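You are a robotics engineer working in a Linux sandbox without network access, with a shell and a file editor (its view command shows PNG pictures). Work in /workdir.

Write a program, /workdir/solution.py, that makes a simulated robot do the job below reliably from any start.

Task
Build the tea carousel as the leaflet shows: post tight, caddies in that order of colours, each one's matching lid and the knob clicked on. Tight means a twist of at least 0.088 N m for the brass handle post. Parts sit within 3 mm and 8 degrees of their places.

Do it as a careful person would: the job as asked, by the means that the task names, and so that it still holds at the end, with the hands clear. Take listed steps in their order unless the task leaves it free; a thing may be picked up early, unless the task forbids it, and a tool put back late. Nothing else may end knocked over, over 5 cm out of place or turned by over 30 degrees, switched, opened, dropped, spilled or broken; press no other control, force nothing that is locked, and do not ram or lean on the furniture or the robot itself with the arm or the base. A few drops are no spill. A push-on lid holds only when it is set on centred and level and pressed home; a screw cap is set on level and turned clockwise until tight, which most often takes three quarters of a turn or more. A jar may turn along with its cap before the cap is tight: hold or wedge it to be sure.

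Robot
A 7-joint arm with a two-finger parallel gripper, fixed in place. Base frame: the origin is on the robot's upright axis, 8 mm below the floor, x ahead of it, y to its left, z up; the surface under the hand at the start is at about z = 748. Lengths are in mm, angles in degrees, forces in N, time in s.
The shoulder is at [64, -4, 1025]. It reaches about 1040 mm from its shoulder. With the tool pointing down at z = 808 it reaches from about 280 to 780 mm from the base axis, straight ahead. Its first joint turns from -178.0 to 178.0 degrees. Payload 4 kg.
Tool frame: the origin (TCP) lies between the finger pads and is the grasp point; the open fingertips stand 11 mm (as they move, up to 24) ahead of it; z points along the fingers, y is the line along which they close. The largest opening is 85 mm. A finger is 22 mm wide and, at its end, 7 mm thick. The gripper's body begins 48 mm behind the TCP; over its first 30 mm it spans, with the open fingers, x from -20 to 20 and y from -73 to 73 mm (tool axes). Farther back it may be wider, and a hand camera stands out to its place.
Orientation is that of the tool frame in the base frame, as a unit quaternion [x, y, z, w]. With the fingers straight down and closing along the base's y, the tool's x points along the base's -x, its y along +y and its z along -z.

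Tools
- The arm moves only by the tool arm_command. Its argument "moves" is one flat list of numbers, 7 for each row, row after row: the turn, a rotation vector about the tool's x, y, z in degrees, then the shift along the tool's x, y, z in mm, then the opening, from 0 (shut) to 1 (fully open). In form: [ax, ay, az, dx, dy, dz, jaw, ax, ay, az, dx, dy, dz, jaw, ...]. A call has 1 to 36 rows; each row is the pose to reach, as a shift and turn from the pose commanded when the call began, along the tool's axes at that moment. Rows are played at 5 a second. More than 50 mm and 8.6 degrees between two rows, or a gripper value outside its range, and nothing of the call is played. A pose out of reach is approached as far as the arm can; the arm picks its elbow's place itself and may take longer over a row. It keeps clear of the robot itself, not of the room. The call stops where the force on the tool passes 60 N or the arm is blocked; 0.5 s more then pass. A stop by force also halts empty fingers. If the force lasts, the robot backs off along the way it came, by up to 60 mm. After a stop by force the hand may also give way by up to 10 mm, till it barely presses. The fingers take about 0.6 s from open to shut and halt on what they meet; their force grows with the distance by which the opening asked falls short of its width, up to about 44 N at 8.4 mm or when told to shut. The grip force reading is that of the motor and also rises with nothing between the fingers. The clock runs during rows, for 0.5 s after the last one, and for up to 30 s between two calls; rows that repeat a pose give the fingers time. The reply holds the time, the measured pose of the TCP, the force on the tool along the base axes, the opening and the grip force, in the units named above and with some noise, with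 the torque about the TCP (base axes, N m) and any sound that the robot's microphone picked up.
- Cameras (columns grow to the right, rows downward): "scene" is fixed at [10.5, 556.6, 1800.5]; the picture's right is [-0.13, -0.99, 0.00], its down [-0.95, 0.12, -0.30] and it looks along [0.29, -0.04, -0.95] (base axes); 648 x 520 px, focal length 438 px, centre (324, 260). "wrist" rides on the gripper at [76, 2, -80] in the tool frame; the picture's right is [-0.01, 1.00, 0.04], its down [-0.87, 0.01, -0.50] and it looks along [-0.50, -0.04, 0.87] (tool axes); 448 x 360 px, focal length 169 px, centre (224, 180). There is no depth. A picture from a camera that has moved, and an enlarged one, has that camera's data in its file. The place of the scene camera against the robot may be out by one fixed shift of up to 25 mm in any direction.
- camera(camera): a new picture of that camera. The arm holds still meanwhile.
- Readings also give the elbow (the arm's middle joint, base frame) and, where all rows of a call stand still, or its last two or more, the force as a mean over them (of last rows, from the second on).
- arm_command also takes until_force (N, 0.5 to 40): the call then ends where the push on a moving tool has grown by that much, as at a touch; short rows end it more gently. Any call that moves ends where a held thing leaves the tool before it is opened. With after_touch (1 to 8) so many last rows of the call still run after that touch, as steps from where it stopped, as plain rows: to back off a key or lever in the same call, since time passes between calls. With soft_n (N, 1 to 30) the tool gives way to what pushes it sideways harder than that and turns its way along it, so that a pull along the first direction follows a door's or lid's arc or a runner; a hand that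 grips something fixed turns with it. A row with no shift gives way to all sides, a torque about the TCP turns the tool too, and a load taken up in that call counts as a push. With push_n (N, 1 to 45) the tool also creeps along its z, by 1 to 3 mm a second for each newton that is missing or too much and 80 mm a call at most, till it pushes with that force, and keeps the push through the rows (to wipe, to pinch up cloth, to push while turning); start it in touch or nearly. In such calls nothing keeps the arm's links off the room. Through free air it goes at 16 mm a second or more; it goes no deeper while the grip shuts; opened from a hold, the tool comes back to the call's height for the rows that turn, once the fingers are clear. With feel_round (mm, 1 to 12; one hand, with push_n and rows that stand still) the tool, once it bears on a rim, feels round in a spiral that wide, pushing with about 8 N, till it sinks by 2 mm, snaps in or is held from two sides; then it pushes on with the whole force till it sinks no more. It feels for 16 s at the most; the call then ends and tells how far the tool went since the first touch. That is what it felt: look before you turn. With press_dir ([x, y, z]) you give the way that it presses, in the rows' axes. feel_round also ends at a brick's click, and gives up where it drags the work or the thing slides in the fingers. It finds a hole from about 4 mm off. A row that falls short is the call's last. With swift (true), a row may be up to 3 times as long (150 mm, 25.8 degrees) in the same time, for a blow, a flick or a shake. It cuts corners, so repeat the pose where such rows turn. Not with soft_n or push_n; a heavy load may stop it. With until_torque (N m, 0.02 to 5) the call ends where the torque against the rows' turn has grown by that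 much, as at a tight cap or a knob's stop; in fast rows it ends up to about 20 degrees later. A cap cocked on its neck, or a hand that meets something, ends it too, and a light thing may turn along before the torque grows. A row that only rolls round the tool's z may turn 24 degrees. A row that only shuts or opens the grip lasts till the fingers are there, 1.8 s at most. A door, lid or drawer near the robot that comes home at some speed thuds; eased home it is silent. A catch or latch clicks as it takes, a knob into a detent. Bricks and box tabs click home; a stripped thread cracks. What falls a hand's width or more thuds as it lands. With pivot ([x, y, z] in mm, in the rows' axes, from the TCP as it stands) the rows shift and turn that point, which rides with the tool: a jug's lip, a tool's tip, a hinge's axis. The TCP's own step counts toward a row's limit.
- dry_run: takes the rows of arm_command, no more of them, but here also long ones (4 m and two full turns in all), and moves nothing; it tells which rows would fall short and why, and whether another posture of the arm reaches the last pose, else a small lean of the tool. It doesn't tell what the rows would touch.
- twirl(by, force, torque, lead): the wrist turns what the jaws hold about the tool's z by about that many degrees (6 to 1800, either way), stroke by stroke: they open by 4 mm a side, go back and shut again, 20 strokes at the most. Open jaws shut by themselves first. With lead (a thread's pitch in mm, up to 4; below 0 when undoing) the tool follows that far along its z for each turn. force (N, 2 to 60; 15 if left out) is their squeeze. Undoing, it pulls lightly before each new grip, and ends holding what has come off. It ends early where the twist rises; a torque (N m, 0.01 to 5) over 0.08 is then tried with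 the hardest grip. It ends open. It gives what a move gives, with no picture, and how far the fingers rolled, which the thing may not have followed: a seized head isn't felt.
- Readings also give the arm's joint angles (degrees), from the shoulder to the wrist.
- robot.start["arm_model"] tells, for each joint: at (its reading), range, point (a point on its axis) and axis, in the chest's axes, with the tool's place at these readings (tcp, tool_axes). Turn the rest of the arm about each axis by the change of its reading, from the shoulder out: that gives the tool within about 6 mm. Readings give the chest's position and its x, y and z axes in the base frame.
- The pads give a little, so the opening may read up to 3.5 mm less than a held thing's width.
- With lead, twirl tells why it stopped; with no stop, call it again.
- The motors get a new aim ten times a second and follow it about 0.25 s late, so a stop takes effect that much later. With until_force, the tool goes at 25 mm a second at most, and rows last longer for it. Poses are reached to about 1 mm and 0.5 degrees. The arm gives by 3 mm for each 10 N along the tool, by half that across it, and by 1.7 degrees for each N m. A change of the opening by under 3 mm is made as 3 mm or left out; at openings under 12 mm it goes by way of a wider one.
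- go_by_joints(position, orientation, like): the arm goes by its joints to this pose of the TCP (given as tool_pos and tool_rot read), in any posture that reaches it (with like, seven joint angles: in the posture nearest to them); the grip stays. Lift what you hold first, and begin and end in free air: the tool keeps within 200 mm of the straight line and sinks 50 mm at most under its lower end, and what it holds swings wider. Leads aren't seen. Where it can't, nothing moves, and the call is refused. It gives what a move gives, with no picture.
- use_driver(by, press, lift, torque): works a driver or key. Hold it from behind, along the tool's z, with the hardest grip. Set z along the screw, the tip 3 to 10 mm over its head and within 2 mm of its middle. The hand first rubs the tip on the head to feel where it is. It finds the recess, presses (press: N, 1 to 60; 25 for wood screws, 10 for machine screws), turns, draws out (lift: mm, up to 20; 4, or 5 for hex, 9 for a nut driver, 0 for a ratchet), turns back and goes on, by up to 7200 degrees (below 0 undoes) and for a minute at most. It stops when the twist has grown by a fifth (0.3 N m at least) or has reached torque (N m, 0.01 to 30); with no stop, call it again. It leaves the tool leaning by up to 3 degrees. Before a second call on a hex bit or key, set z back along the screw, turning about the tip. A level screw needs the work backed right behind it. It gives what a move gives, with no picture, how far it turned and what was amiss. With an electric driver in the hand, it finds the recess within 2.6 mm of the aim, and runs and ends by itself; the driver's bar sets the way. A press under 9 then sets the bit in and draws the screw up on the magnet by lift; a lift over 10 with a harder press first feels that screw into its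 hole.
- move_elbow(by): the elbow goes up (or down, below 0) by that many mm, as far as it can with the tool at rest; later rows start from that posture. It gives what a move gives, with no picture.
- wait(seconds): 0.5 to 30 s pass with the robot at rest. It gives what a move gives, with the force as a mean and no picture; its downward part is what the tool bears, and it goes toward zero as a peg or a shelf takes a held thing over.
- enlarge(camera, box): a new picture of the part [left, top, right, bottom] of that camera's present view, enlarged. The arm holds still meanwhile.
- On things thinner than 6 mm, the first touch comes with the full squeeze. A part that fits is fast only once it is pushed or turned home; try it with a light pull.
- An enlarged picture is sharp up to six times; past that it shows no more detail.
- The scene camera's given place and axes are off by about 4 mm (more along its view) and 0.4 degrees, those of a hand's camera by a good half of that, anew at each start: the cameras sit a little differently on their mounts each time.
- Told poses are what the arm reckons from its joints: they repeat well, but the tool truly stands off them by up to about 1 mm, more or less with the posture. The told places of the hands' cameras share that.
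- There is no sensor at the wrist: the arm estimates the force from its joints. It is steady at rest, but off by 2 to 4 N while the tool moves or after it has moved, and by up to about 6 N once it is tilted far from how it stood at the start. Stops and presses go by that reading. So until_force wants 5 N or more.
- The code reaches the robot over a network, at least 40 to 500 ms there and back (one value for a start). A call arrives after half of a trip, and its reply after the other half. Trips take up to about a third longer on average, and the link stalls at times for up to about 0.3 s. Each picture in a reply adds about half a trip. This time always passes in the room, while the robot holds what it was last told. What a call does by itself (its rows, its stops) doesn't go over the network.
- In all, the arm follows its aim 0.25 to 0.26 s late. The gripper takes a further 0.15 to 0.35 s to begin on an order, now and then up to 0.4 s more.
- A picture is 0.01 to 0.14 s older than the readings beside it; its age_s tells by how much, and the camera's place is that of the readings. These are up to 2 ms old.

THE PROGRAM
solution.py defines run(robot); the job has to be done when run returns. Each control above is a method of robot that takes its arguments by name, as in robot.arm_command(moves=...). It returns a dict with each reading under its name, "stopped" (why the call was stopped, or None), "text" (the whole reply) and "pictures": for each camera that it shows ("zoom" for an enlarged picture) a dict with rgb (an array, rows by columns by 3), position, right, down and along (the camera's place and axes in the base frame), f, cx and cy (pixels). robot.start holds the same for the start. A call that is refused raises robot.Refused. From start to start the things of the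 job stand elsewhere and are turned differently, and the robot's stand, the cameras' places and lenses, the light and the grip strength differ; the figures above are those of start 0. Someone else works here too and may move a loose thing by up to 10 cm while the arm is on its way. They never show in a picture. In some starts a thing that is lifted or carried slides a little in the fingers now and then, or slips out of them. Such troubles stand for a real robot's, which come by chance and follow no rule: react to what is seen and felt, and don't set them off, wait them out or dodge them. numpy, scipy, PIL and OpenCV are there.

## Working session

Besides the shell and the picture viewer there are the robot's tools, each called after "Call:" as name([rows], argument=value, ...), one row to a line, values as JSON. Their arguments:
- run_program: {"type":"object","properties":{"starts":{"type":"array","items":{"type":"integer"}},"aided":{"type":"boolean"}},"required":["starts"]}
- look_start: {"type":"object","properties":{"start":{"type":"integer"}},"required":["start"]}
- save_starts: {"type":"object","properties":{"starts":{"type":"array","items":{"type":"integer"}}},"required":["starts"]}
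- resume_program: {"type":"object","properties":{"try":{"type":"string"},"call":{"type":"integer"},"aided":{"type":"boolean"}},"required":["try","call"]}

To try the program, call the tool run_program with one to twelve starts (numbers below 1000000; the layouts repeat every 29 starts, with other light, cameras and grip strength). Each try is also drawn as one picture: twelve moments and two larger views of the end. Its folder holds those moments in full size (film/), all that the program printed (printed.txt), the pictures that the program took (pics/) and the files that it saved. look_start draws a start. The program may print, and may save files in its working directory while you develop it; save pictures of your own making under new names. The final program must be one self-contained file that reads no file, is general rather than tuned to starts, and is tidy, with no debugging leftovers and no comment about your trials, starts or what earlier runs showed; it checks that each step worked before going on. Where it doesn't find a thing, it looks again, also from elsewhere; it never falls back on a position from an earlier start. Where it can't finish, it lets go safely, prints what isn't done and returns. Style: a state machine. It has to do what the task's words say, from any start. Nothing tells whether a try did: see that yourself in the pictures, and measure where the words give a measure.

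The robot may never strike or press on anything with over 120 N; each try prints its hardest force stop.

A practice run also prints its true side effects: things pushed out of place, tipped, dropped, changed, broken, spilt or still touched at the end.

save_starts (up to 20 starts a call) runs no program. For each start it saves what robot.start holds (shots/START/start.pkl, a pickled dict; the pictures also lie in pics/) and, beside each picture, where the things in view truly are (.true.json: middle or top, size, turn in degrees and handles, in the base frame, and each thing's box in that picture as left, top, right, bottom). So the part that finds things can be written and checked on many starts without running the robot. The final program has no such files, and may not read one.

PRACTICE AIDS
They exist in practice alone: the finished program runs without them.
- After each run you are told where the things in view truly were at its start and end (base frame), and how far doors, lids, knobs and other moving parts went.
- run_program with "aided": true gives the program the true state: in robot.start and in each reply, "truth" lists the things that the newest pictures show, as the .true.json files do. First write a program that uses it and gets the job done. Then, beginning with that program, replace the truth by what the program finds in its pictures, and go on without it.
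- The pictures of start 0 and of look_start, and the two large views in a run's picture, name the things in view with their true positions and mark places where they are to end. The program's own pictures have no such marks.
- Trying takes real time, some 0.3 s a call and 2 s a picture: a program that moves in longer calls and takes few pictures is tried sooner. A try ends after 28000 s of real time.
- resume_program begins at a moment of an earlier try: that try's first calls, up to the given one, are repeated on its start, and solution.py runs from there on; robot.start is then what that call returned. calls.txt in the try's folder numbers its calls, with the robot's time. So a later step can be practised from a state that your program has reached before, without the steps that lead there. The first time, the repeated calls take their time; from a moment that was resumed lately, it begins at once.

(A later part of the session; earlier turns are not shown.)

```bash
cd /workdir && cat src/c_shapes.py src/d_view.py
```

```text
# ---------------------------------------------------------------- shapes of the parts and of the hand

class Lathe:
    """A turned shape, given by its section: corners (radius, height), anticlockwise."""

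    CELL, RIM = 0.25, 12.0

    def __init__(self, *section, skin=(), faint=()):
        self.section = np.array(section, float)
        self.skin = skin    # the sides of the section that show the part's own colour
        self.faint = faint  # the corners that make no clear edge in a picture
        self.radius, self.height = self.section.max(0)
        size = (np.array([self.height + 2 * self.RIM, self.radius + self.RIM]) / self.CELL).astype(int)
        solid = np.zeros(size, np.uint8)
        cv2.fillPoly(solid, [np.round((self.section + [0, self.RIM]) / self.CELL).astype(np.int32)], 1)
        depth = np.maximum(ndimage.distance_transform_edt(solid) - 1, 0)
        self.field = (ndimage.distance_transform_edt(1 - solid) - depth) * self.CELL

    def distance(self, points):
        """The distance of points from the surface, below 0 inside."""
        r, h = np.hypot(points[..., 0], points[..., 1]), points[..., 2]
        near_r = np.minimum(r, self.radius + self.RIM - 1)
        near_h = np.clip(h, 1 - self.RIM, self.height + self.RIM - 1)
        cell = ((near_h + self.RIM) / self.CELL + 0.5).astype(int), (near_r / self.CELL + 0.5).astype(int)
        return self.field[cell] + np.hypot(r - near_r, h - near_h)

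    def sides(self):
        return zip(self.section, np.roll(self.section, -1, 0))

    def outline(self, eye, spacing):
        """Points and tangents of the creases and of the silhouette as seen from eye."""
        points, tangents = [], []
        for index, ((r, h), (r2, h2)) in enumerate(self.sides()):
            if r > 0 and index not in self.faint:
                angles = np.linspace(0, 360, int(max(12, 2 * np.pi * r / spacing)), endpoint=False)
                points.append(compass(angles) * r + UP * h)
                tangents.append(compass(angles + 90))
            if h2 - h > 2 and r > 0:
                cosine = (r + (r - r2) / (h2 - h) * (h - eye[2])) / max(np.hypot(*eye[:2]), 1e-6)
                if abs(cosine) < 1:
                    steps = np.linspace(0.12, 0.88, int(max(2, (h2 - h) / spacing)))[:, None]
                    for out in compass(azimuth(eye) + np.degrees(np.arccos(cosine)) * np.array([1, -1])):
                        run = out * (r2 - r) + UP * (h2 - h)
                        points.append(out * r + UP * h + steps * run)
                        tangents.append(np.tile(unit(run), (len(steps), 1)))
        return np.vstack(points), np.vstack(tangents)

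    def surface(self, sides):
        """Points spread over these sides of the section, and the normals there."""
        points, normals = [], []
        out = compass(np.arange(0.0, 360.0, 12.0))
        for index, (a, b) in enumerate(self.sides()):
            if index in sides:
                along = unit(b - a)
                for t in np.linspace(0.2, 0.8, int(np.clip(length(b - a) / 4, 2, 6))):
                    r, h = a + (b - a) * t
                    points.append(out * r + UP * h)
                    normals.append(out * along[1] - UP * along[0])
        return np.vstack(points), np.vstack(normals)


# The kit's proportions. Its size is measured at each start.
SHAPES = {
    "foot": Lathe((0, 0), (70, 0), (70, 15.2), (67, 18), (5.4, 18), (5.15, 73), (3.7, 73.5), (4, 84.5), (3, 86),
                  (0, 86), skin=(3,), faint=(6, 7)),
    "bearing": Lathe((5.7, 0), (26, 0), (26, 8), (6.95, 8), (5.7, 6.8), skin=(0, 2)),
    "turntable": Lathe((5.4, 0), (92, 0), (92, 8), (15, 8), (15, 44), (5.7, 44), skin=(2,)),
    "ring": Lathe((22.6, 8), (25.7, 8), (25.7, 22), (23.8, 22), (22.6, 20.6), faint=(0, 1)),
    "post": Lathe((5.3, 0), (14, 0), (14, 15), (12, 15), (9, 23), (9, 70), (4, 70), (4, 79), (3, 80), (0, 80),
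                  (0, 14.5), (4.3, 14.5), (4.3, 1.1), skin=(1, 4), faint=(4,)),
    "knob": Lathe((5, 0), (13, 0), (13, 10.5), (17, 16), (17, 25), (11, 31), (0, 31), (0, 11), (5, 11),
                  skin=(1, 3, 4, 5)),
    "caddy": Lathe((0, 0), (22, 0), (22.2, 23.7), (22.2, 40), (22, 50), (20.5, 50), (20.5, 60), (19.5, 60),
                   (19.5, 54), (0, 54), skin=(0, 1, 3), faint=(8,)),
    "lid": Lathe((21, 0), (23, 0), (23, 13.5), (21, 15.5), (0, 15.5), (0, 11), (21, 11), skin=(1, 3, 5)),
    "tin": Lathe((0, 0), (22, 0), (22.2, 23.7), (22.2, 40), (22, 50), (23, 50), (23, 63.5), (21, 65.5), (0, 65.5),
                 skin=(0, 1, 3, 5, 7), faint=(4,)),  # a caddy with its lid clicked on
}
SHAPES["plate"] = SHAPES["turntable"]  # the turntable without its rings
RING_CIRCLE = 62.0

# Colours of faces turned up, as shares of the marble's white; LIGHTS is what other faces keep of them.
PAINTS = {"red": (0.86, 0.35, 0.37), "yellow": (1.10, 0.97, 0.39), "green": (0.33, 0.69, 0.47),
          "blue": (0.31, 0.50, 0.87), "white": (1.10, 1.12, 1.14), "black": (0.30, 0.31, 0.33)}
SIDE_PAINTS = {"red": (0.78, 0.29, 0.24), "yellow": (0.98, 0.78, 0.24), "green": (0.35, 0.53, 0.33),
               "blue": (0.33, 0.42, 0.68), "white": (1.00, 1.00, 0.96), "black": (0.29, 0.26, 0.20)}
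MATERIALS = {"foot": (1.0, 1.0, 1.0), "bearing": (0.60, 0.73, 0.84), "turntable": (0.39, 0.30, 0.25),
             "post": (0.63, 0.55, 0.20), "knob": (0.39, 0.30, 0.25)}
LIGHTS = np.array([(1.15, 1.15, 1.15), (0.95, 0.95, 0.95), (0.75, 0.75, 0.75), (0.82, 0.77, 0.72), (0.65, 0.57, 0.50),
                   (0.55, 0.53, 0.50)])


@dataclass(eq=False)
class Part:
    """One part of the kit. Its frame has its origin in the middle of its underside and z along its axis."""
    kind: str
    pose: Pose
    size: float
    colour: str = ""
    quality: float = 0.0  # how well a picture bears out this pose, from 0 to 1
    outline_seen: float = 0.0  # the length of the edges on which that rests
    shade: tuple = None  # its colour as that picture shows it

    @property
    def name(self):
        return f"{self.colour} {self.kind}".strip()

    @property
    def shape(self):
        return SHAPES[self.kind]

    @property
    def axis(self):
        return self.pose.R[:, 2]

    @property
    def tilt(self):
        return angle_between(self.axis, UP)

    @property
    def radius(self):
        return self.shape.radius * self.size

    @property
    def height(self):
        return self.shape.height * self.size

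    @property
    def extent(self):
        return float(np.hypot(self.radius, self.height / 2))

    @property
    def middle(self):
        return self.on_axis(self.shape.height / 2)

    @property
    def top(self):
        return self.on_axis(self.shape.height)

    @property
    def lowest(self):
        r, h = self.shape.section.T * self.size
        return float(self.pose.p[2] + np.min(h * self.axis[2] - r * np.hypot(*self.axis[:2])))

    def on_axis(self, height):
        return self.pose.p + self.axis * height * self.size

    def hull(self):
        """Points spread over the part's outside."""
        circles = [origin + compass(np.arange(0.0, 360.0, 20.0 if r < 40 else 6.0)) * r + UP * h
                   for shape, origin in self.pieces() for r, h in shape.section if r > 0]
        return self.pose.outward(np.vstack(circles) * self.size)

    def at(self, pose):
        return replace(self, pose=pose)

    def flipped(self):
        return self.at(self.pose.turned(across(self.axis)[0] * 180, self.middle))

    def resting(self, axis, place):
        """The part with this axis, its middle over place and its lowest point at place's height."""
        part = self.at(Pose(np.zeros(3), turn(swing(self.axis, axis)) @ self.pose.R))
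        return part.at(part.pose.shifted(place - flat(part.middle) - UP * part.lowest))

    def pieces(self):
        """The turned shapes that make up the part, each with its origin in the part's unscaled frame."""
        yield self.shape, np.zeros(3)
        if self.kind == "turntable":
            for out in compass(np.arange(6) * 60.0):
                yield SHAPES["ring"], out * RING_CIRCLE

    def distance(self, points):
        own = self.pose.inward(points) / self.size
        return np.min([shape.distance(own - origin) for shape, origin in self.pieces()], 0) * self.size

    def hides(self, points, eye):
        """Which points lie behind this part as seen from eye."""
        ways = unit(eye - points)
        nearest = np.sum((self.middle - points) * ways, 1)
        miss = np.linalg.norm(points + ways * np.maximum(nearest, 0)[:, None] - self.middle, axis=1)
        hidden = np.zeros(len(points), bool)
        live = np.flatnonzero(miss < self.extent + 1)
        gone = np.maximum(nearest - self.extent, 0.8)
        for step in range(40):
            if not len(live):
                break
            gap = self.distance(points[live] + ways[live] * gone[live, None])
            hidden[live[gap < -0.3]] = True
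            gone[live] += np.maximum(gap + 0.6, 0.6 + 0.15 * step)
            live = live[(gap >= -0.3) & (gone[live] < nearest[live] + self.extent)]
        return hidden

    def outline(self, view, others=(), spacing=2.0):
        """Points and tangents of the edges that this view shows."""
        eye = self.pose.inward(view.pose.p) / self.size
        found = [(origin, *shape.outline(eye - origin, spacing)) for shape, origin in self.pieces()]
        points = self.pose.outward(np.vstack([origin + p for origin, p, _ in found]) * self.size)
        tangents = np.vstack([t for _, _, t in found]) @ self.pose.R.T
        seen = np.abs(np.sum(unit(points - view.pose.p) * tangents, 1)) < 0.97
        seen[seen] = view.shows(points[seen], (self, *others))
        return points[seen], tangents[seen]

    def skin(self, view, others=(), sides=None):
        """Points of the coloured surface that this view shows."""
        points, normals = self.shape.surface(sides or self.shape.skin)
        points, normals = self.pose.outward(points * self.size), normals @ self.pose.R.T
        points = points[np.sum(unit(view.pose.p - points) * normals, 1) > 0.12]
        return points[view.shows(points, (self, *others))]


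def fingertip(opening):
    """How far the fingertips stand ahead of the TCP; they swing on 57 mm links."""
    return float(np.sqrt(57.15 ** 2 - (opening / 2 - 5.8) ** 2) - 32.8)


def hand_boxes(opening):
    """The hand as boxes (low corner, high corner) in the tool frame; the first two are the pads."""
    y, tip = opening / 2, fingertip(opening)
    finger = [((-11, y, tip - 38), (11, y + 7, tip)),
              ((-8, y + 7, tip - 42), (8, y + 13, tip - 7)),
              ((-15, y + 1, tip - 55), (15, y + 15, tip - 38)),
              ((-18, y + 1, -70), (18, y + 32, tip - 46)),
              ((-18, 0, -97), (18, min(74, y + 58), -58))]
    boxes = []
    for low, high in finger:
        boxes += [(low, high), ((low[0], -high[1], low[2]), (high[0], -low[1], high[2]))]
    boxes += [((-20, -y - 10, -100), (20, y + 10, -49)),
              ((-38, -38, -310), (38, 38, -100)),
              ((-62, -20, -122), (-30, 20, -85)),
              ((64, -15, -120), (102, 15, -82)),
              ((35, -52, -172), (82, 52, -140))]
    return np.array(boxes, float)


@dataclass
class HandShadow:
    """The fingers as something that hides points from the wrist camera."""
    pose: Pose
    opening: float
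    margin: float

    def hides(self, points, eye):
        boxes = hand_boxes(self.opening)[:11]
        start = self.pose.inward(eye)
        ways = (self.pose.inward(points) - start)[:, None] + 1e-9
        a, b = (boxes[:, 0] - self.margin - start) / ways, (boxes[:, 1] + self.margin - start) / ways
        enter, leave = np.minimum(a, b).max(2), np.maximum(a, b).min(2)
        return np.any((enter < leave) & (enter < 1) & (leave > 0), 1)


# ---------------------------------------------------------------- pictures

def sample(image, pixels):
    """The image's values at these (column, row) places."""
    grid = np.asarray(pixels, np.float32).reshape(-1, 2)
    count = len(grid)
    padded = np.zeros((-(-max(count, 1) // 1024) * 1024, 2), np.float32)
    padded[:count] = grid
    values = cv2.remap(image, padded.reshape(-1, 1024, 2), None, cv2.INTER_LINEAR, borderMode=cv2.BORDER_REPLICATE)
    return values.reshape(-1, *image.shape[2:])[:count].reshape(*np.shape(pixels)[:-1], *image.shape[2:])


class View:
    """A picture with its pinhole camera, whose axes are right, down and along."""

    def __init__(self, rgb, pose, focal, centre, white=None):
        self.rgb, self.pose, self.focal, self.centre = np.asarray(rgb, np.float32), pose, focal, np.array(centre)
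        self.blinds = ()
        self.gain = 1.0  # on the quality of fits, to make up for a dull camera
        pixels = self.rgb[::4, ::4].reshape(-1, 3)
        palest = pixels[pixels.min(1) >= np.percentile(pixels.min(1), 92)]
        self.white = np.median(palest, 0) if white is None else white
        self.span = np.array(self.rgb.shape[1::-1])
        log = np.log(cv2.GaussianBlur(self.rgb, (0, 0), 0.7) + 25.0)
        self.tones = cv2.transform(log, np.array([[0.35, 0.45, 0.2], [1.0, -1.0, 0.0], [0.35, 0.35, -0.7]]))
        smooth = cv2.blur(self.tones, (1, 5))[::4]
        rise = np.linalg.norm(smooth[:, 2:] - smooth[:, :-2], axis=2) / 2
        self.grain = max(0.003, 2.8 * float(np.percentile(rise[rise > 0] if rise.any() else rise, 25)))

    @classmethod
    def of(cls, picture, white=None):
        axes = np.column_stack([picture["right"], picture["down"], picture["along"]])
        pose = Pose(np.array(picture["position"], float), Rotation.from_matrix(axes).as_matrix())
        return cls(picture["rgb"], pose, picture["f"], (picture["cx"] - 0.5, picture["cy"] - 0.5), white)

    def project(self, points):
        own = self.pose.inward(points)
        return own[..., :2] / np.maximum(own[..., 2:], 1e-3) * self.focal + self.centre

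    def covers(self, points, border=3):
        pixels = self.project(points)
        return np.all((pixels > border) & (pixels < self.span - 1 - border), -1)

    def shows(self, points, things):
        """Which points are in the picture and not behind these things."""
        seen = self.covers(points)
        for thing in (*things, *self.blinds):
            seen[seen] = ~thing.hides(points[seen], self.pose.p)
        return seen

    def rays(self, pixels):
        level = (np.asarray(pixels, float) - self.centre) / self.focal
        return np.concatenate([level, np.ones_like(level[..., :1])], -1) @ self.pose.R.T

    def ground(self, pixels, z):
        rays = self.rays(pixels)
        return self.pose.p + rays * (z - self.pose.p[2]) / np.minimum(rays[..., 2:], -1e-3)

    def box_round(self, points):
        """The box to enlarge so that it shows these points, six times at the most."""
        pixels = np.clip(self.project(points), 0, self.span)
        low, high = pixels.min(0), pixels.max(0)
        half = self.span / 2 * np.clip(np.max((high - low) / self.span), 1 / 6, 1)
        middle = np.clip((low + high) / 2, half, self.span - half)
        return [float(v) for v in (*(middle - half), *(middle + half))]

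    def pixel_size(self, point):
        return float(self.pose.inward(point)[2] / self.focal)

    def colours(self, points):
        return sample(self.rgb, self.project(points)) / self.white

    def normals(self, points, tangents):
        along = unit(self.project(points + 0.1 * tangents) - self.project(points))
        return np.column_stack([-along[:, 1], along[:, 0]])

    def strokes(self):
        """For each pixel, how clear an edge runs through it (0 to 1), as a vector at twice the angle of its normal."""
        def doubled(tone):
            dx, dy = (cv2.Sobel(tone, cv2.CV_32F, *order, scale=1 / 8) for order in ((1, 0), (0, 1)))
            return np.dstack([dx * dx - dy * dy, 2 * dx * dy])

        strokes = doubled(self.tones[..., 0])
        for channel in (1, 2):
            strokes += doubled(self.tones[..., channel])
        rise = np.sqrt(np.hypot(strokes[..., 0], strokes[..., 1])) + 1e-6
        sharp = np.maximum(rise - cv2.GaussianBlur(rise, (0, 0), 2.0) - 0.3 * self.grain, 0)
        strokes *= (sharp / (sharp + self.grain) / rise ** 2)[..., None]
        return strokes

    def edges_near(self, pixels, normals, reach, most=8):
        """For each pixel, the offsets along its normal of the clearest edges that run its way, and their weights."""
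        offsets = np.arange(-reach - 2, reach + 3.0)
        along = np.column_stack([normals[:, 1], -normals[:, 0]])
        lines = pixels[:, None] + offsets[:, None] * normals[:, None]
        strips = np.array([sample(self.tones, lines + along[:, None] * t) for t in (-2.4, -1.2, 0, 1.2, 2.4)])
        mean = strips.mean(0)
        rise = np.linalg.norm(mean[:, 2:] - mean[:, :-2], axis=2) / 2
        askew = np.linalg.norm(strips[4] - strips[0], axis=2)[:, 2:-2] / 4.8
        left, mid, right = rise[:, :-2], rise[:, 1:-1], rise[:, 2:]
        weight = np.clip((mid - self.grain) / (mid + self.grain), 0, 1) * (mid > left) * (mid >= right)
        weight *= np.clip(1.6 - 2.0 * askew / (mid + 1e-6), 0, 1)
        place = offsets[2:-2] + 0.5 * (left - right) / np.minimum(left - 2 * mid + right, -1e-9) * (weight > 0)
        best = np.argsort(-weight, 1)[:, :most]
        return np.take_along_axis(place, best, 1), np.take_along_axis(weight, best, 1)


class Trace:
    """A part's expected edges in a view, with the picture's edges near them."""

    def __init__(self, part, view, others, reach, pivot):
        self.view = view
        self.pixel = view.pixel_size(part.middle)
        self.spacing = max(part.extent / 22, 3 * self.pixel)
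        self.points, tangents = part.outline(view, others, self.spacing)
        if len(self.points) < 12:
            raise Setback(f"the {part.name} is out of sight")
        self.pixels, self.normals = view.project(self.points), view.normals(self.points, tangents)
        self.offsets, self.weights = view.edges_near(self.pixels, self.normals, int(reach / self.pixel) + 3)
        by_shift = np.column_stack([np.sum((view.project(self.points + 0.01 * e) - self.pixels) * self.normals, 1)
                                    for e in np.eye(3)]) / 0.01
        self.slopes = np.hstack([by_shift, np.radians(np.cross(self.points - pivot, by_shift))])

    def agreement(self, changes, blur):
        """For changes of pose (shift, turn), how well each picture edge lies on its expected edge."""
        misses = self.offsets - (changes @ self.slopes.T)[..., None]
        return self.weights * np.maximum(0, 1 - (misses / (2.2 * max(0.7, blur / self.pixel))) ** 2) ** 2

    def pairs(self, change, blur):
        """The offset and weight of the best picture edge for each expected edge."""
        agreement = self.agreement(change, blur)
        best = np.arange(len(agreement)), agreement.argmax(1)
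        return self.offsets[best], agreement[best]


def fit(part, views, shift, lean, spin=0.0, others=()):
    """The part moved so that its edges lie on those of the views.

    shift (one value or three), lean and spin tell how unsure its pose is beforehand.
    """
    spread = np.maximum([*np.broadcast_to(shift, 3), lean, lean, spin if part.tilt < 40 else lean], 1e-4)
    chance = np.random.default_rng(0)
    moved = np.zeros(6)
    doubt = float(spread[:3].max() + np.radians(spread[3:].max()) * part.extent * 0.7)
    for share in (1.0, 0.4, 0.12, 0.0):
        traces = [Trace(part, view, others, 2.2 * share * doubt + 0.5, part.middle) for view in views]
        change, blur = np.zeros(6), 0.25 * share * doubt
        if share * doubt > 0.3:
            cloud = chance.normal(size=(300, 6)) * spread * max(share, 0.3)
            cloud[0] = 0
            for _ in range(5):
                merit = np.mean([t.agreement(cloud, blur).max(2).mean(1) for t in traces], 0)
                merit -= 0.002 * np.sum(((cloud + moved) / spread) ** 2, 1)
                elite = cloud[np.argsort(-merit)[:24]]
                mixes = chance.normal(size=(200, len(elite))) / np.sqrt(len(elite))
                cloud = np.vstack([elite, elite[chance.integers(8, size=200)] + 0.7 * mixes @ (elite - elite.mean(0))])
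                blur *= 0.75
            change = cloud[0]
        for _ in range(6):
            matrix, pull = np.diag(4 / spread ** 2), -4 * moved / spread ** 2
            for trace in traces:
                offsets, weights = trace.pairs(change, blur)
                matrix = matrix + trace.slopes.T @ (trace.slopes * weights[:, None])
                pull = pull + trace.slopes.T @ (offsets * weights)
            change, blur = np.linalg.solve(matrix, pull), blur * 0.8
        moved += change
        part = part.at(part.pose.turned(change[3:], part.middle).shifted(change[:3]))
        part.quality = float(np.mean([t.pairs(change, 0.15)[1].mean() * t.view.gain for t in traces]))
        part.outline_seen = sum(len(t.points) * t.spacing for t in traces)
    return part


def stitch(whole, tiles, times):
    """One large picture from enlarged tiles, each brought to the exposure of the whole picture."""
    rough = cv2.resize(np.asarray(whole["rgb"], np.float32), None, fx=times, fy=times)
    large = dict(whole, rgb=rough.copy(), f=whole["f"] * times, cx=whole["cx"] * times, cy=whole["cy"] * times)
    for tile in tiles:
        k = large["f"] / tile["f"]
        onto = np.array([[k, 0, large["cx"] - 0.5 - k * (tile["cx"] - 0.5)],
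                         [0, k, large["cy"] - 0.5 - k * (tile["cy"] - 0.5)]])
        rgb, span = np.asarray(tile["rgb"], np.float32), rough.shape[1::-1]
        inside = cv2.warpAffine(np.ones(rgb.shape[:2], np.uint8), onto, span, flags=cv2.INTER_NEAREST) > 0
        fine = cv2.warpAffine(rgb, onto, span, borderMode=cv2.BORDER_REPLICATE)[inside]
        for channel in range(3):
            ranked = [np.sort(values[::7, channel]) + 1 for values in (fine, rough[inside])]
            fine[:, channel] *= np.average(ranked[1] / ranked[0], weights=ranked[0] ** 2 * (ranked[0] < 240) + 1e-6)
        large["rgb"][inside] = fine
    return large
```

```bash
cd /workdir && cat src/d_zfind.py src/e_eye.py src/g_bench.py
```

```text
# ---------------------------------------------------------------- finding parts in a picture

def tint(colours):
    """Lightness and two hues, scaled so that 1 is a usual difference between pictures of one paint."""
    return np.log(np.asarray(colours) + 0.06) @ np.array([[1.1, 6.0, 3.0], [1.4, -6.0, 3.0], [0.6, 0.0, -6.0]])


def mismatch(colours, paints):
    """How far colours are from the nearest of these paints, be it lit or shaded."""
    tints, miss = tint(colours), np.inf
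    for paint, light in product(np.reshape(list(paints), (-1, 3)), LIGHTS):
        model = tint(paint * light)
        richer = unit(model * [0, 1, 1]) * (length(model[1:]) > 3)
        miss = np.minimum(miss, np.sum((tints - model) ** 2, -1) - 0.85 * np.maximum((tints - model) @ richer, 0) ** 2)
    return np.sqrt(miss)


def likeness(colours, paints):
    """How well (0 to 1) colours pass for one of these paints."""
    return np.exp(-mismatch(colours, paints) ** 2 / 4.0)


def grid(middle, reach, step):
    """Level places round middle, as rows (y) by columns (x)."""
    x, y = np.meshgrid(*[np.arange(-reach, reach + step / 2, step)] * 2)
    return middle + np.dstack([x, y, np.zeros_like(x)])


def silhouettes(view, things, places):
    """Which places of a grid lie within the outlines of these things, as the view shows them."""
    mask = np.zeros(places.shape[:2], np.uint8)
    corner, step = places[0, 0], places[0, 1, 0] - places[0, 0, 0]
    for thing in things:
        cells = (view.ground(view.project(thing.hull()), corner[2]) - corner)[:, :2] / step
        if np.abs(cells).max() < 5000:
            cv2.fillConvexPoly(mask, cv2.convexHull(np.round(cells).astype(np.int32)), 1)
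    return mask > 0


def postures(part, tilts):
    """The part at the origin in each way that it may rest at these tilts."""
    if part.kind == "turntable":
        return [part.at(Pose(np.zeros(3), turn(UP * yaw))) for yaw in np.arange(0.0, 60.0, 5.0)]
    counts = [max(1, round((60 if part.kind == "post" else 30) * np.sin(np.radians(tilt)))) for tilt in tilts]
    return [part.resting(turn(hinge * tilt) @ UP, np.zeros(3))
            for tilt, count in zip(tilts, counts) for hinge in compass(np.arange(count) * 360.0 / count)]


def overlap(a, b):
    """Whether two loose parts could not both be where they are said to be."""
    for one, other in ((a, b), (b, a)):
        x, y, z = one.pose.inward(other.middle + 0.6 * (other.hull() - other.middle)).T
        if np.any((np.hypot(x, y) < one.radius) & (z > -4) & (z < one.height + 4)):
            return True
    return False


def painted(part, view, others=()):
    """The part with the colour that it shows best, and how well (0 to 1); no colour where too little of it shows."""
    colours, paints = view.colours(part.skin(view, others)), paints_of(part.kind)
    if len(colours) < 14:
        return replace(part, colour=""), 0.5 if part.kind == "caddy" else 0.0
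    shade = np.median(colours, 0)
    colour = min(paints, key=lambda name: mismatch(shade, [paints[name]]))
    return replace(part, colour=colour, shade=tuple(shade)), float(likeness(colours, [paints[colour]]).mean())


def paints_of(kind):
    if kind in ("caddy", "tin"):
        return {colour: (PAINTS[colour], SIDE_PAINTS[colour]) for colour in PAINTS}
    return PAINTS if kind == "lid" else {"": MATERIALS[kind]}


class Search:
    """Tries a part at many places of the bench and tells where the picture's edges and colours agree with it."""

    STEP = 2.0

    def __init__(self, view, middle, reach, screens=()):
        self.view, self.level, self.range = view, middle[2], length(view.pose.p - middle)
        blur = max(1.0, 1.2 / view.pixel_size(middle))
        self.strokes = cv2.GaussianBlur(view.strokes(), (0, 0), blur) * (blur + 0.3)
        self.places = grid(middle, reach, self.STEP)
        self.open = view.covers(self.places) & (np.linalg.norm(self.places - middle, axis=2) < reach)
        self.open &= ~silhouettes(view, screens, self.places + UP * 15)

    def merit(self, model, wanted):
        """How well the picture's edges follow the model's at each wanted place."""
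        merit = np.zeros(wanted.shape)
        side = int(np.clip(3 * self.range / min(model.height, 60), 25, 80) / self.STEP)
        for row, column in product(range(0, len(wanted), side), repeat=2):
            patch = np.s_[row:row + side, column:column + side]
            places = self.places[patch][wanted[patch]]
            if len(places):
                there = model.at(model.pose.shifted(places.mean(0)))
                points, tangents = there.outline(self.view, spacing=max(4.0, model.extent / 6))
                nx, ny = self.view.normals(points, tangents).T
                found = sample(self.strokes, self.view.project(points + (places - places.mean(0))[:, None]))
                along = found[..., 0] @ (nx * nx - ny * ny) + found[..., 1] @ (2 * nx * ny)
                merit[patch][wanted[patch]] = along / (len(points) + 15)
        return merit

    def coloured(self, model, like):
        """For each place, the share of the model's footprint that has the wanted colour."""
        half = int(model.extent / self.STEP) + 1
        footprint = np.zeros((2 * half + 1, 2 * half + 1), np.float32)
        cells = (0.85 * model.hull()[:, :2] / self.STEP + half + 0.5).astype(np.int32)
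        cv2.fillConvexPoly(footprint, cv2.convexHull(cells), 1)
        return cv2.filter2D(like, -1, footprint / footprint.sum())

    def guesses(self, models, paints, known=()):
        """Rough poses in which these models (one part at one tilt) may be seen in one of these named paints."""
        first = models[0]
        tops = self.places + UP * 1.5 * first.middle[2]
        wanted = self.open & ~silhouettes(self.view, known, tops)
        if first.kind == "caddy" and first.tilt < 30:
            like = np.full(wanted.shape, 0.6)
        else:
            like = likeness(self.view.colours(tops), paints.values()) * wanted
        if first.kind == "turntable":
            rim = self.merit(replace(first, kind="plate"), wanted & (self.coloured(first, like) > 0.3))
            wanted = rim > 0.7 * rim.max()
        best, which = np.zeros(wanted.shape), np.zeros(wanted.shape, int)
        for index, model in enumerate(models):
            share = self.coloured(model, like)
            merit = self.merit(model, wanted & (share > 0.22)) * np.minimum(share + 0.4, 1.0)
            best, which = np.maximum(best, merit), np.where(merit > best, index, which)
        peaks = np.argwhere((best > 0.08) & (best == ndimage.maximum_filter(best, int(first.extent / self.STEP))))
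        found = []
        for row, column in sorted(peaks, key=lambda peak: -best[tuple(peak)])[:60]:
            model = models[which[row, column]]
            part = model.at(model.pose.shifted(self.places[row, column]))
            if not any(overlap(part, other) for other in known):
                part, match = painted(part, self.view, known)
                shown = self.view.shows(part.hull()[::5], known).mean()
                unwanted = part.colour not in ("", *paints)
                part.quality = float(best[row, column] * (match / (1 + unwanted) + 0.3) * (shown + 0.2))
                found.append(part)
        return sorted(found, key=lambda part: -part.quality)

class HandCamera:
    """Close pictures from the wrist camera, with its measured mounting error taken out."""

    def __init__(self, arm):
        self.arm = arm
        self.plain = View.of(arm.robot.camera(camera="wrist")["pictures"]["wrist"])
        self.told = Pose(arm.pose.inward(self.plain.pose.p), arm.pose.R.T @ self.plain.pose.R)
        self.error = np.zeros(6)
        self.white = None
        self.gain = 1.0

    def place(self, tool, error=None):
        error = self.error if error is None else error
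        return Pose(tool.outward(self.told.p + error[:3]), tool.R @ turn(error[3:]) @ self.told.R)

    def foresee(self, tool, opening):
        """What the camera would cover from this pose of the tool (a view with no new picture)."""
        view = copy(self.plain)
        view.pose, view.blinds = self.place(tool), (HandShadow(tool, opening, 1.5),)
        return view

    def picture(self, points, margin):
        """A picture enlarged round these points."""
        whole = self.foresee(self.arm.pose, self.arm.width)
        around = np.reshape(points, (-1, 1, 3)) + margin * np.vstack([np.eye(3), -np.eye(3)]) @ whole.pose.R.T
        box = whole.box_round(around.reshape(-1, 3))
        view = View.of(self.arm.robot.enlarge(camera="wrist", box=box)["pictures"]["zoom"], self.white)
        view.pose, view.blinds, view.gain = whole.pose, whole.blinds, self.gain
        return view

    def calibrate(self, shots):
        """Finds the mounting error and the kit's size from (tool pose, view, fitted part) of one level part at rest.

        Gives the part, and how far the views still disagree.
        """
        matches = []
        for tool, view, part in shots:
            trace = Trace(part, view, (), 1.0, part.middle)
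            offsets, weights = trace.pairs(np.zeros(6), 0.2)
            level = (trace.points - part.pose.p) @ turn(swing(part.axis, UP)).T / part.size
            matches.append((tool, copy(view), level, trace.pixels + trace.normals * offsets[:, None], trace.normals,
                            np.sqrt(weights / max(weights.sum(), 1.0)) * trace.pixel))

        def misses(x):
            found = []
            for tool, view, level, pixels, normals, weights in matches:
                view.pose = self.place(tool, x[:6])
                points = x[6:9] + level @ turn([*x[10:], 0]).T * x[9]
                found.append(np.sum((view.project(points) - pixels) * normals, 1) * weights)
            return np.concatenate(found)

        def with_prior(x):
            return np.concatenate([misses(x) / 0.06, x[:3] / 3.0, x[3:6] / 0.6, [(x[9] - 1) / 0.1], x[10:] / 0.1])

        part = shots[-1][2]
        x = least_squares(with_prior, [*self.error, *part.pose.p, part.size, 0, 0], x_scale="jac").x
        self.error = x[:6]
        return replace(part, pose=Pose(x[6:9], np.eye(3)), size=float(x[9])), length(misses(x)) / np.sqrt(len(shots))



# ---------------------------------------------------------------- what is known of the bench

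TOLD_LEVEL = 748.0
BOARD_THICKNESS = 9.0


@lru_cache(maxsize=None)
def hand_points(opening):
    """Points spread over the hand's outside, in the tool frame."""
    clouds = []
    for low, high in hand_boxes(opening):
        step = np.clip(np.max(high - low) / 8, 4.5, 12.0)
        points = np.array(list(product(*[np.linspace(a, b, int((b - a) / step) + 2) for a, b in zip(low, high)])))
        points = points[np.any(np.isclose(points, low) | np.isclose(points, high), 1)]
        if high[2] - low[2] > 150:  # the wrist is round
            points[:, :2] *= np.minimum(1, high[0] / (np.hypot(*points[:, :2].T) + 1e-6))[:, None]
        clouds.append(points)
    return np.vstack(clouds)


class Bench:
    """Where things are, as last seen, and how much room they leave."""

    NEAR = 30.0

    def __init__(self):
        self.level = TOLD_LEVEL  # of the board on which the foot stands; measured before anything is touched
        self.parts = {}
        self.kit = ["foot"]  # the names of all parts, in the order of mounting
        self.mounted = ["foot"]
        self.leaflet = None
        self.clutter = None
        self.board = np.zeros((0, 3))  # places known to lie on the board
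        self.blocked = []  # places where something unseen was felt

    def add(self, part):
        self.parts[part.name] = part

    def others(self, *names):
        return [part for name, part in self.parts.items() if name not in names]

    def loose(self):
        return self.others(*self.mounted)

    def beside(self, level):
        """All parts but the mounted ones on which a thing at this level may lie."""
        return [part for part in self.others() if part.name not in self.mounted or part.lowest > level - 5]

    def clashes(self, part):
        """Whether the part cannot be there, for the others that are."""
        fixed = [other for other in self.others() if other.name in self.mounted]
        return (any(overlap(part, other) for other in self.loose())
                or any(other.distance(part.hull()).min() < -3.5 for other in fixed)
                or any(length(other.middle - part.middle) < 8 for other in fixed if other.kind in RIDERS)
                or self.leaflet.distance(part.middle) < min(part.radius, part.height / 2) - 5)

    def bears(self, part):
        """Whether the part rests on the bench or on other parts, neither sunk into it nor in the air."""
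        height = part.lowest - self.level
        return height > -BOARD_THICKNESS - 10 and (height < 15 or self.gaps(part.hull()).min() < 8)

    def missing(self, kind):
        """The colours, with their paints, in which no part of this kind is known."""
        unknown = set(self.kit) - set(self.parts)
        return {colour: paint for colour, paint in paints_of(kind).items() if f"{colour} {kind}".strip() in unknown}

    def admit(self, new):
        """Notes a part that was found, and shares out the colours anew: each occurs once in each kind."""
        if not self.missing(new.kind) or self.clashes(new) or not self.bears(new):
            return
        old = [part for part in self.loose() if part.kind == new.kind and part.shade]
        paints, colours = paints_of(new.kind), [part.colour for part in old] + list(self.missing(new.kind))
        costs = np.array([[mismatch(part.shade, [paints[colour]]) - mismatch(part.shade, paints.values())
                           for colour in colours] for part in (*old, new)])
        chosen = linear_sum_assignment(costs)
        if costs[chosen].max() < 1.5:
            for part in old:
                del self.parts[part.name]
            for part, index in zip((*old, new), chosen[1]):
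                self.add(replace(part, colour=colours[index]))
            self.note_board(new)

    def around(self, part):
        """The parts that may hide some of this one."""
        return [other for other in self.others(part.name)
                if length(flat(other.middle - part.middle)) < other.extent + part.extent + 70]

    def note_board(self, part):
        if part.tilt < 4 and abs(part.pose.p[2] - self.level) < 0.4 * BOARD_THICKNESS:
            reach = {"foot": 0.9, "turntable": 0.6}.get(part.kind, 0.0) * part.radius
            self.board = np.vstack([self.board, part.pose.p + compass(np.arange(8) * 45.0) * reach])

    def inside_board(self, points):
        """How far these points lie within the stretch that is known to be the board; below 0 outside it."""
        outline = cv2.convexHull(np.float32(self.board[:, :2]))
        return np.array([cv2.pointPolygonTest(outline, (x, y), True) for x, y, _ in points])

    def gaps(self, points, but=()):
        """The least distance of these points from each thing that is near them."""
        gaps = [self.leaflet.distance(points).min() - 2.0] if self.leaflet else []
        for part in self.others(*but):
            offsets = points - part.middle
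            near = points[np.einsum("ij,ij->i", offsets, offsets) < (part.extent + self.NEAR) ** 2]
            if len(near):
                gaps.append(part.distance(near).min())
        return np.array([gap for gap in gaps if gap < self.NEAR] + [self.NEAR])

    def crowding(self, tool, opening, but=()):
        """0 where the hand has much room to come down to this pose, infinite where it would touch something."""
        points = tool.outward(hand_points(round(opening)))
        low = points[points[:, 2] < self.level + 190]
        gaps = self.gaps(np.vstack([points, low[::2] + UP * 12, low[1::2] + UP * 30]), but)
        if gaps.min() < 1.0:
            return np.inf
        if self.clutter and len(low):
            gaps = np.append(gaps, np.clip(self.clutter.distance(low).min(), 2.5, self.NEAR))
        return float(np.sum(6 / gaps - 6 / self.NEAR))

    def out_from_under(self, part):
        """The level shift after which the turntable no longer hangs over the part."""
        table = self.parts["turntable"] if "turntable" in self.mounted else None
        if table is None or part.lowest > table.lowest:
            return np.zeros(3)
        nearest = np.linalg.norm((part.hull() - table.pose.p)[:, :2], axis=1).min()
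        return unit(flat(part.middle - table.pose.p)) * max(0.0, table.radius + 3 - nearest)

    def free_spots(self, part, shoulder, site):
        """Places on the board where the part can wait, clear of the carousel's site; the best come first."""
        places = grid(flat(site) + UP * self.level, 400, 8).reshape(-1, 3)
        places = places[self.inside_board(places) > 6]
        things = [thing for thing in (*self.others(part.name), self.leaflet, self.clutter) if thing]
        room = np.linalg.norm((places - site)[:, :2], axis=1) - SHAPES["turntable"].radius * part.size - 4
        room = reduce(np.minimum, [thing.distance(places + UP * 4) for thing in things], room) - part.extent
        merit = np.minimum(room, 40) - 0.3 * np.maximum(np.linalg.norm((places - shoulder)[:, :2], axis=1) - 660, 0)
        spots = []
        for index in np.argsort(-merit):
            if len(spots) == 6:
                break
            if room[index] > -6 and all(length(flat(places[index] - spot)) > 35 for spot in spots + self.blocked):
                spots.append(places[index])
        return spots


@dataclass
class Joint:
    """How a part sits on the one below it: at this height of that one, after sliding on for this length."""
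    base: str
    height: float
    entry: float
    proud: float = 0.0  # how much higher it rests until it is screwed or pressed home


JOINTS = {"bearing": Joint("foot", 18.0, 68.0), "turntable": Joint("foot", 27.0, 59.0),
          "post": Joint("turntable", 45.5, 13.5, 3.2), "knob": Joint("post", 70.0, 10.0, 1.5),
          "caddy": Joint("turntable", 8.0, 14.0), "lid": Joint("caddy", 50.0, 10.0, 1.5)}
JOINTS["tin"] = JOINTS["caddy"]
RIDERS = ("caddy", "lid", "tin")


def kind_of(name):
    return name.split()[-1]


class Carousel:
    """The leaflet's steps, and the places of the parts that are mounted or next to be."""

    def __init__(self, bench, colours):
        self.bench, self.colours, self.mounted = bench, colours, bench.mounted
        bench.kit = ["foot", "bearing", "turntable", "post", "knob",
                     *(f"{colour} {kind}" for kind in ("caddy", "lid") for colour in colours)]

    @property
    def anchor(self):
        """The part by which the whole is followed in pictures."""
        return self.bench.parts["turntable" if "turntable" in self.mounted else "foot"]

    def base(self, name):
        kind = kind_of(name)
        return self.bench.parts[name.replace("lid", "caddy") if kind == "lid" else JOINTS[kind].base]

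    def seat(self, name, base=None):
        """The named part in its place."""
        base, (colour, _, kind) = base or self.base(name), name.rpartition(" ")
        place = Pose(UP * JOINTS[kind].height * base.size, np.eye(3))
        if kind in ("caddy", "tin"):
            place = place.shifted([RING_CIRCLE * base.size, 0, 0]).turned(-UP * 60 * self.colours.index(colour), 0)
        return Part(kind, base.pose @ place, base.size, colour)

    def follow(self, anchor):
        """Moves all that is mounted, or lies on the turntable, along with the anchor."""
        old, anchor = self.anchor, anchor.at(Pose(anchor.pose.p, turn(swing(anchor.axis, UP)) @ anchor.pose.R))
        for part in self.bench.loose():
            if part.lowest > old.lowest and length(flat(part.middle - old.middle)) < old.radius:
                self.bench.add(part.at(anchor.pose @ old.pose.inverse() @ part.pose))
        self.bench.add(anchor)
        if anchor.kind == "turntable":
            self.bench.add(Part("foot", anchor.pose.raised(-JOINTS["turntable"].height * anchor.size), anchor.size))
        for name in self.mounted[1:]:
            if name != "turntable":
                self.bench.add(self.seat(name))

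    def spin(self, angle):
        self.follow(self.anchor.at(self.anchor.pose.turned(UP * angle, self.anchor.pose.p)))

    def riders(self):
        return [self.bench.parts[name] for name in self.mounted if kind_of(name) in RIDERS]

    def unite(self, colour):
        """Counts a caddy and its lid as one part from now on; gives its name."""
        caddy, lid, tin = (f"{colour} {kind}" for kind in RIDERS)
        for names in (self.bench.kit, self.mounted):
            names[:] = [tin if name == caddy else name for name in names if name != lid]
        del self.bench.parts[caddy], self.bench.parts[lid]
        self.bench.add(self.seat(tin))
        return tin
```

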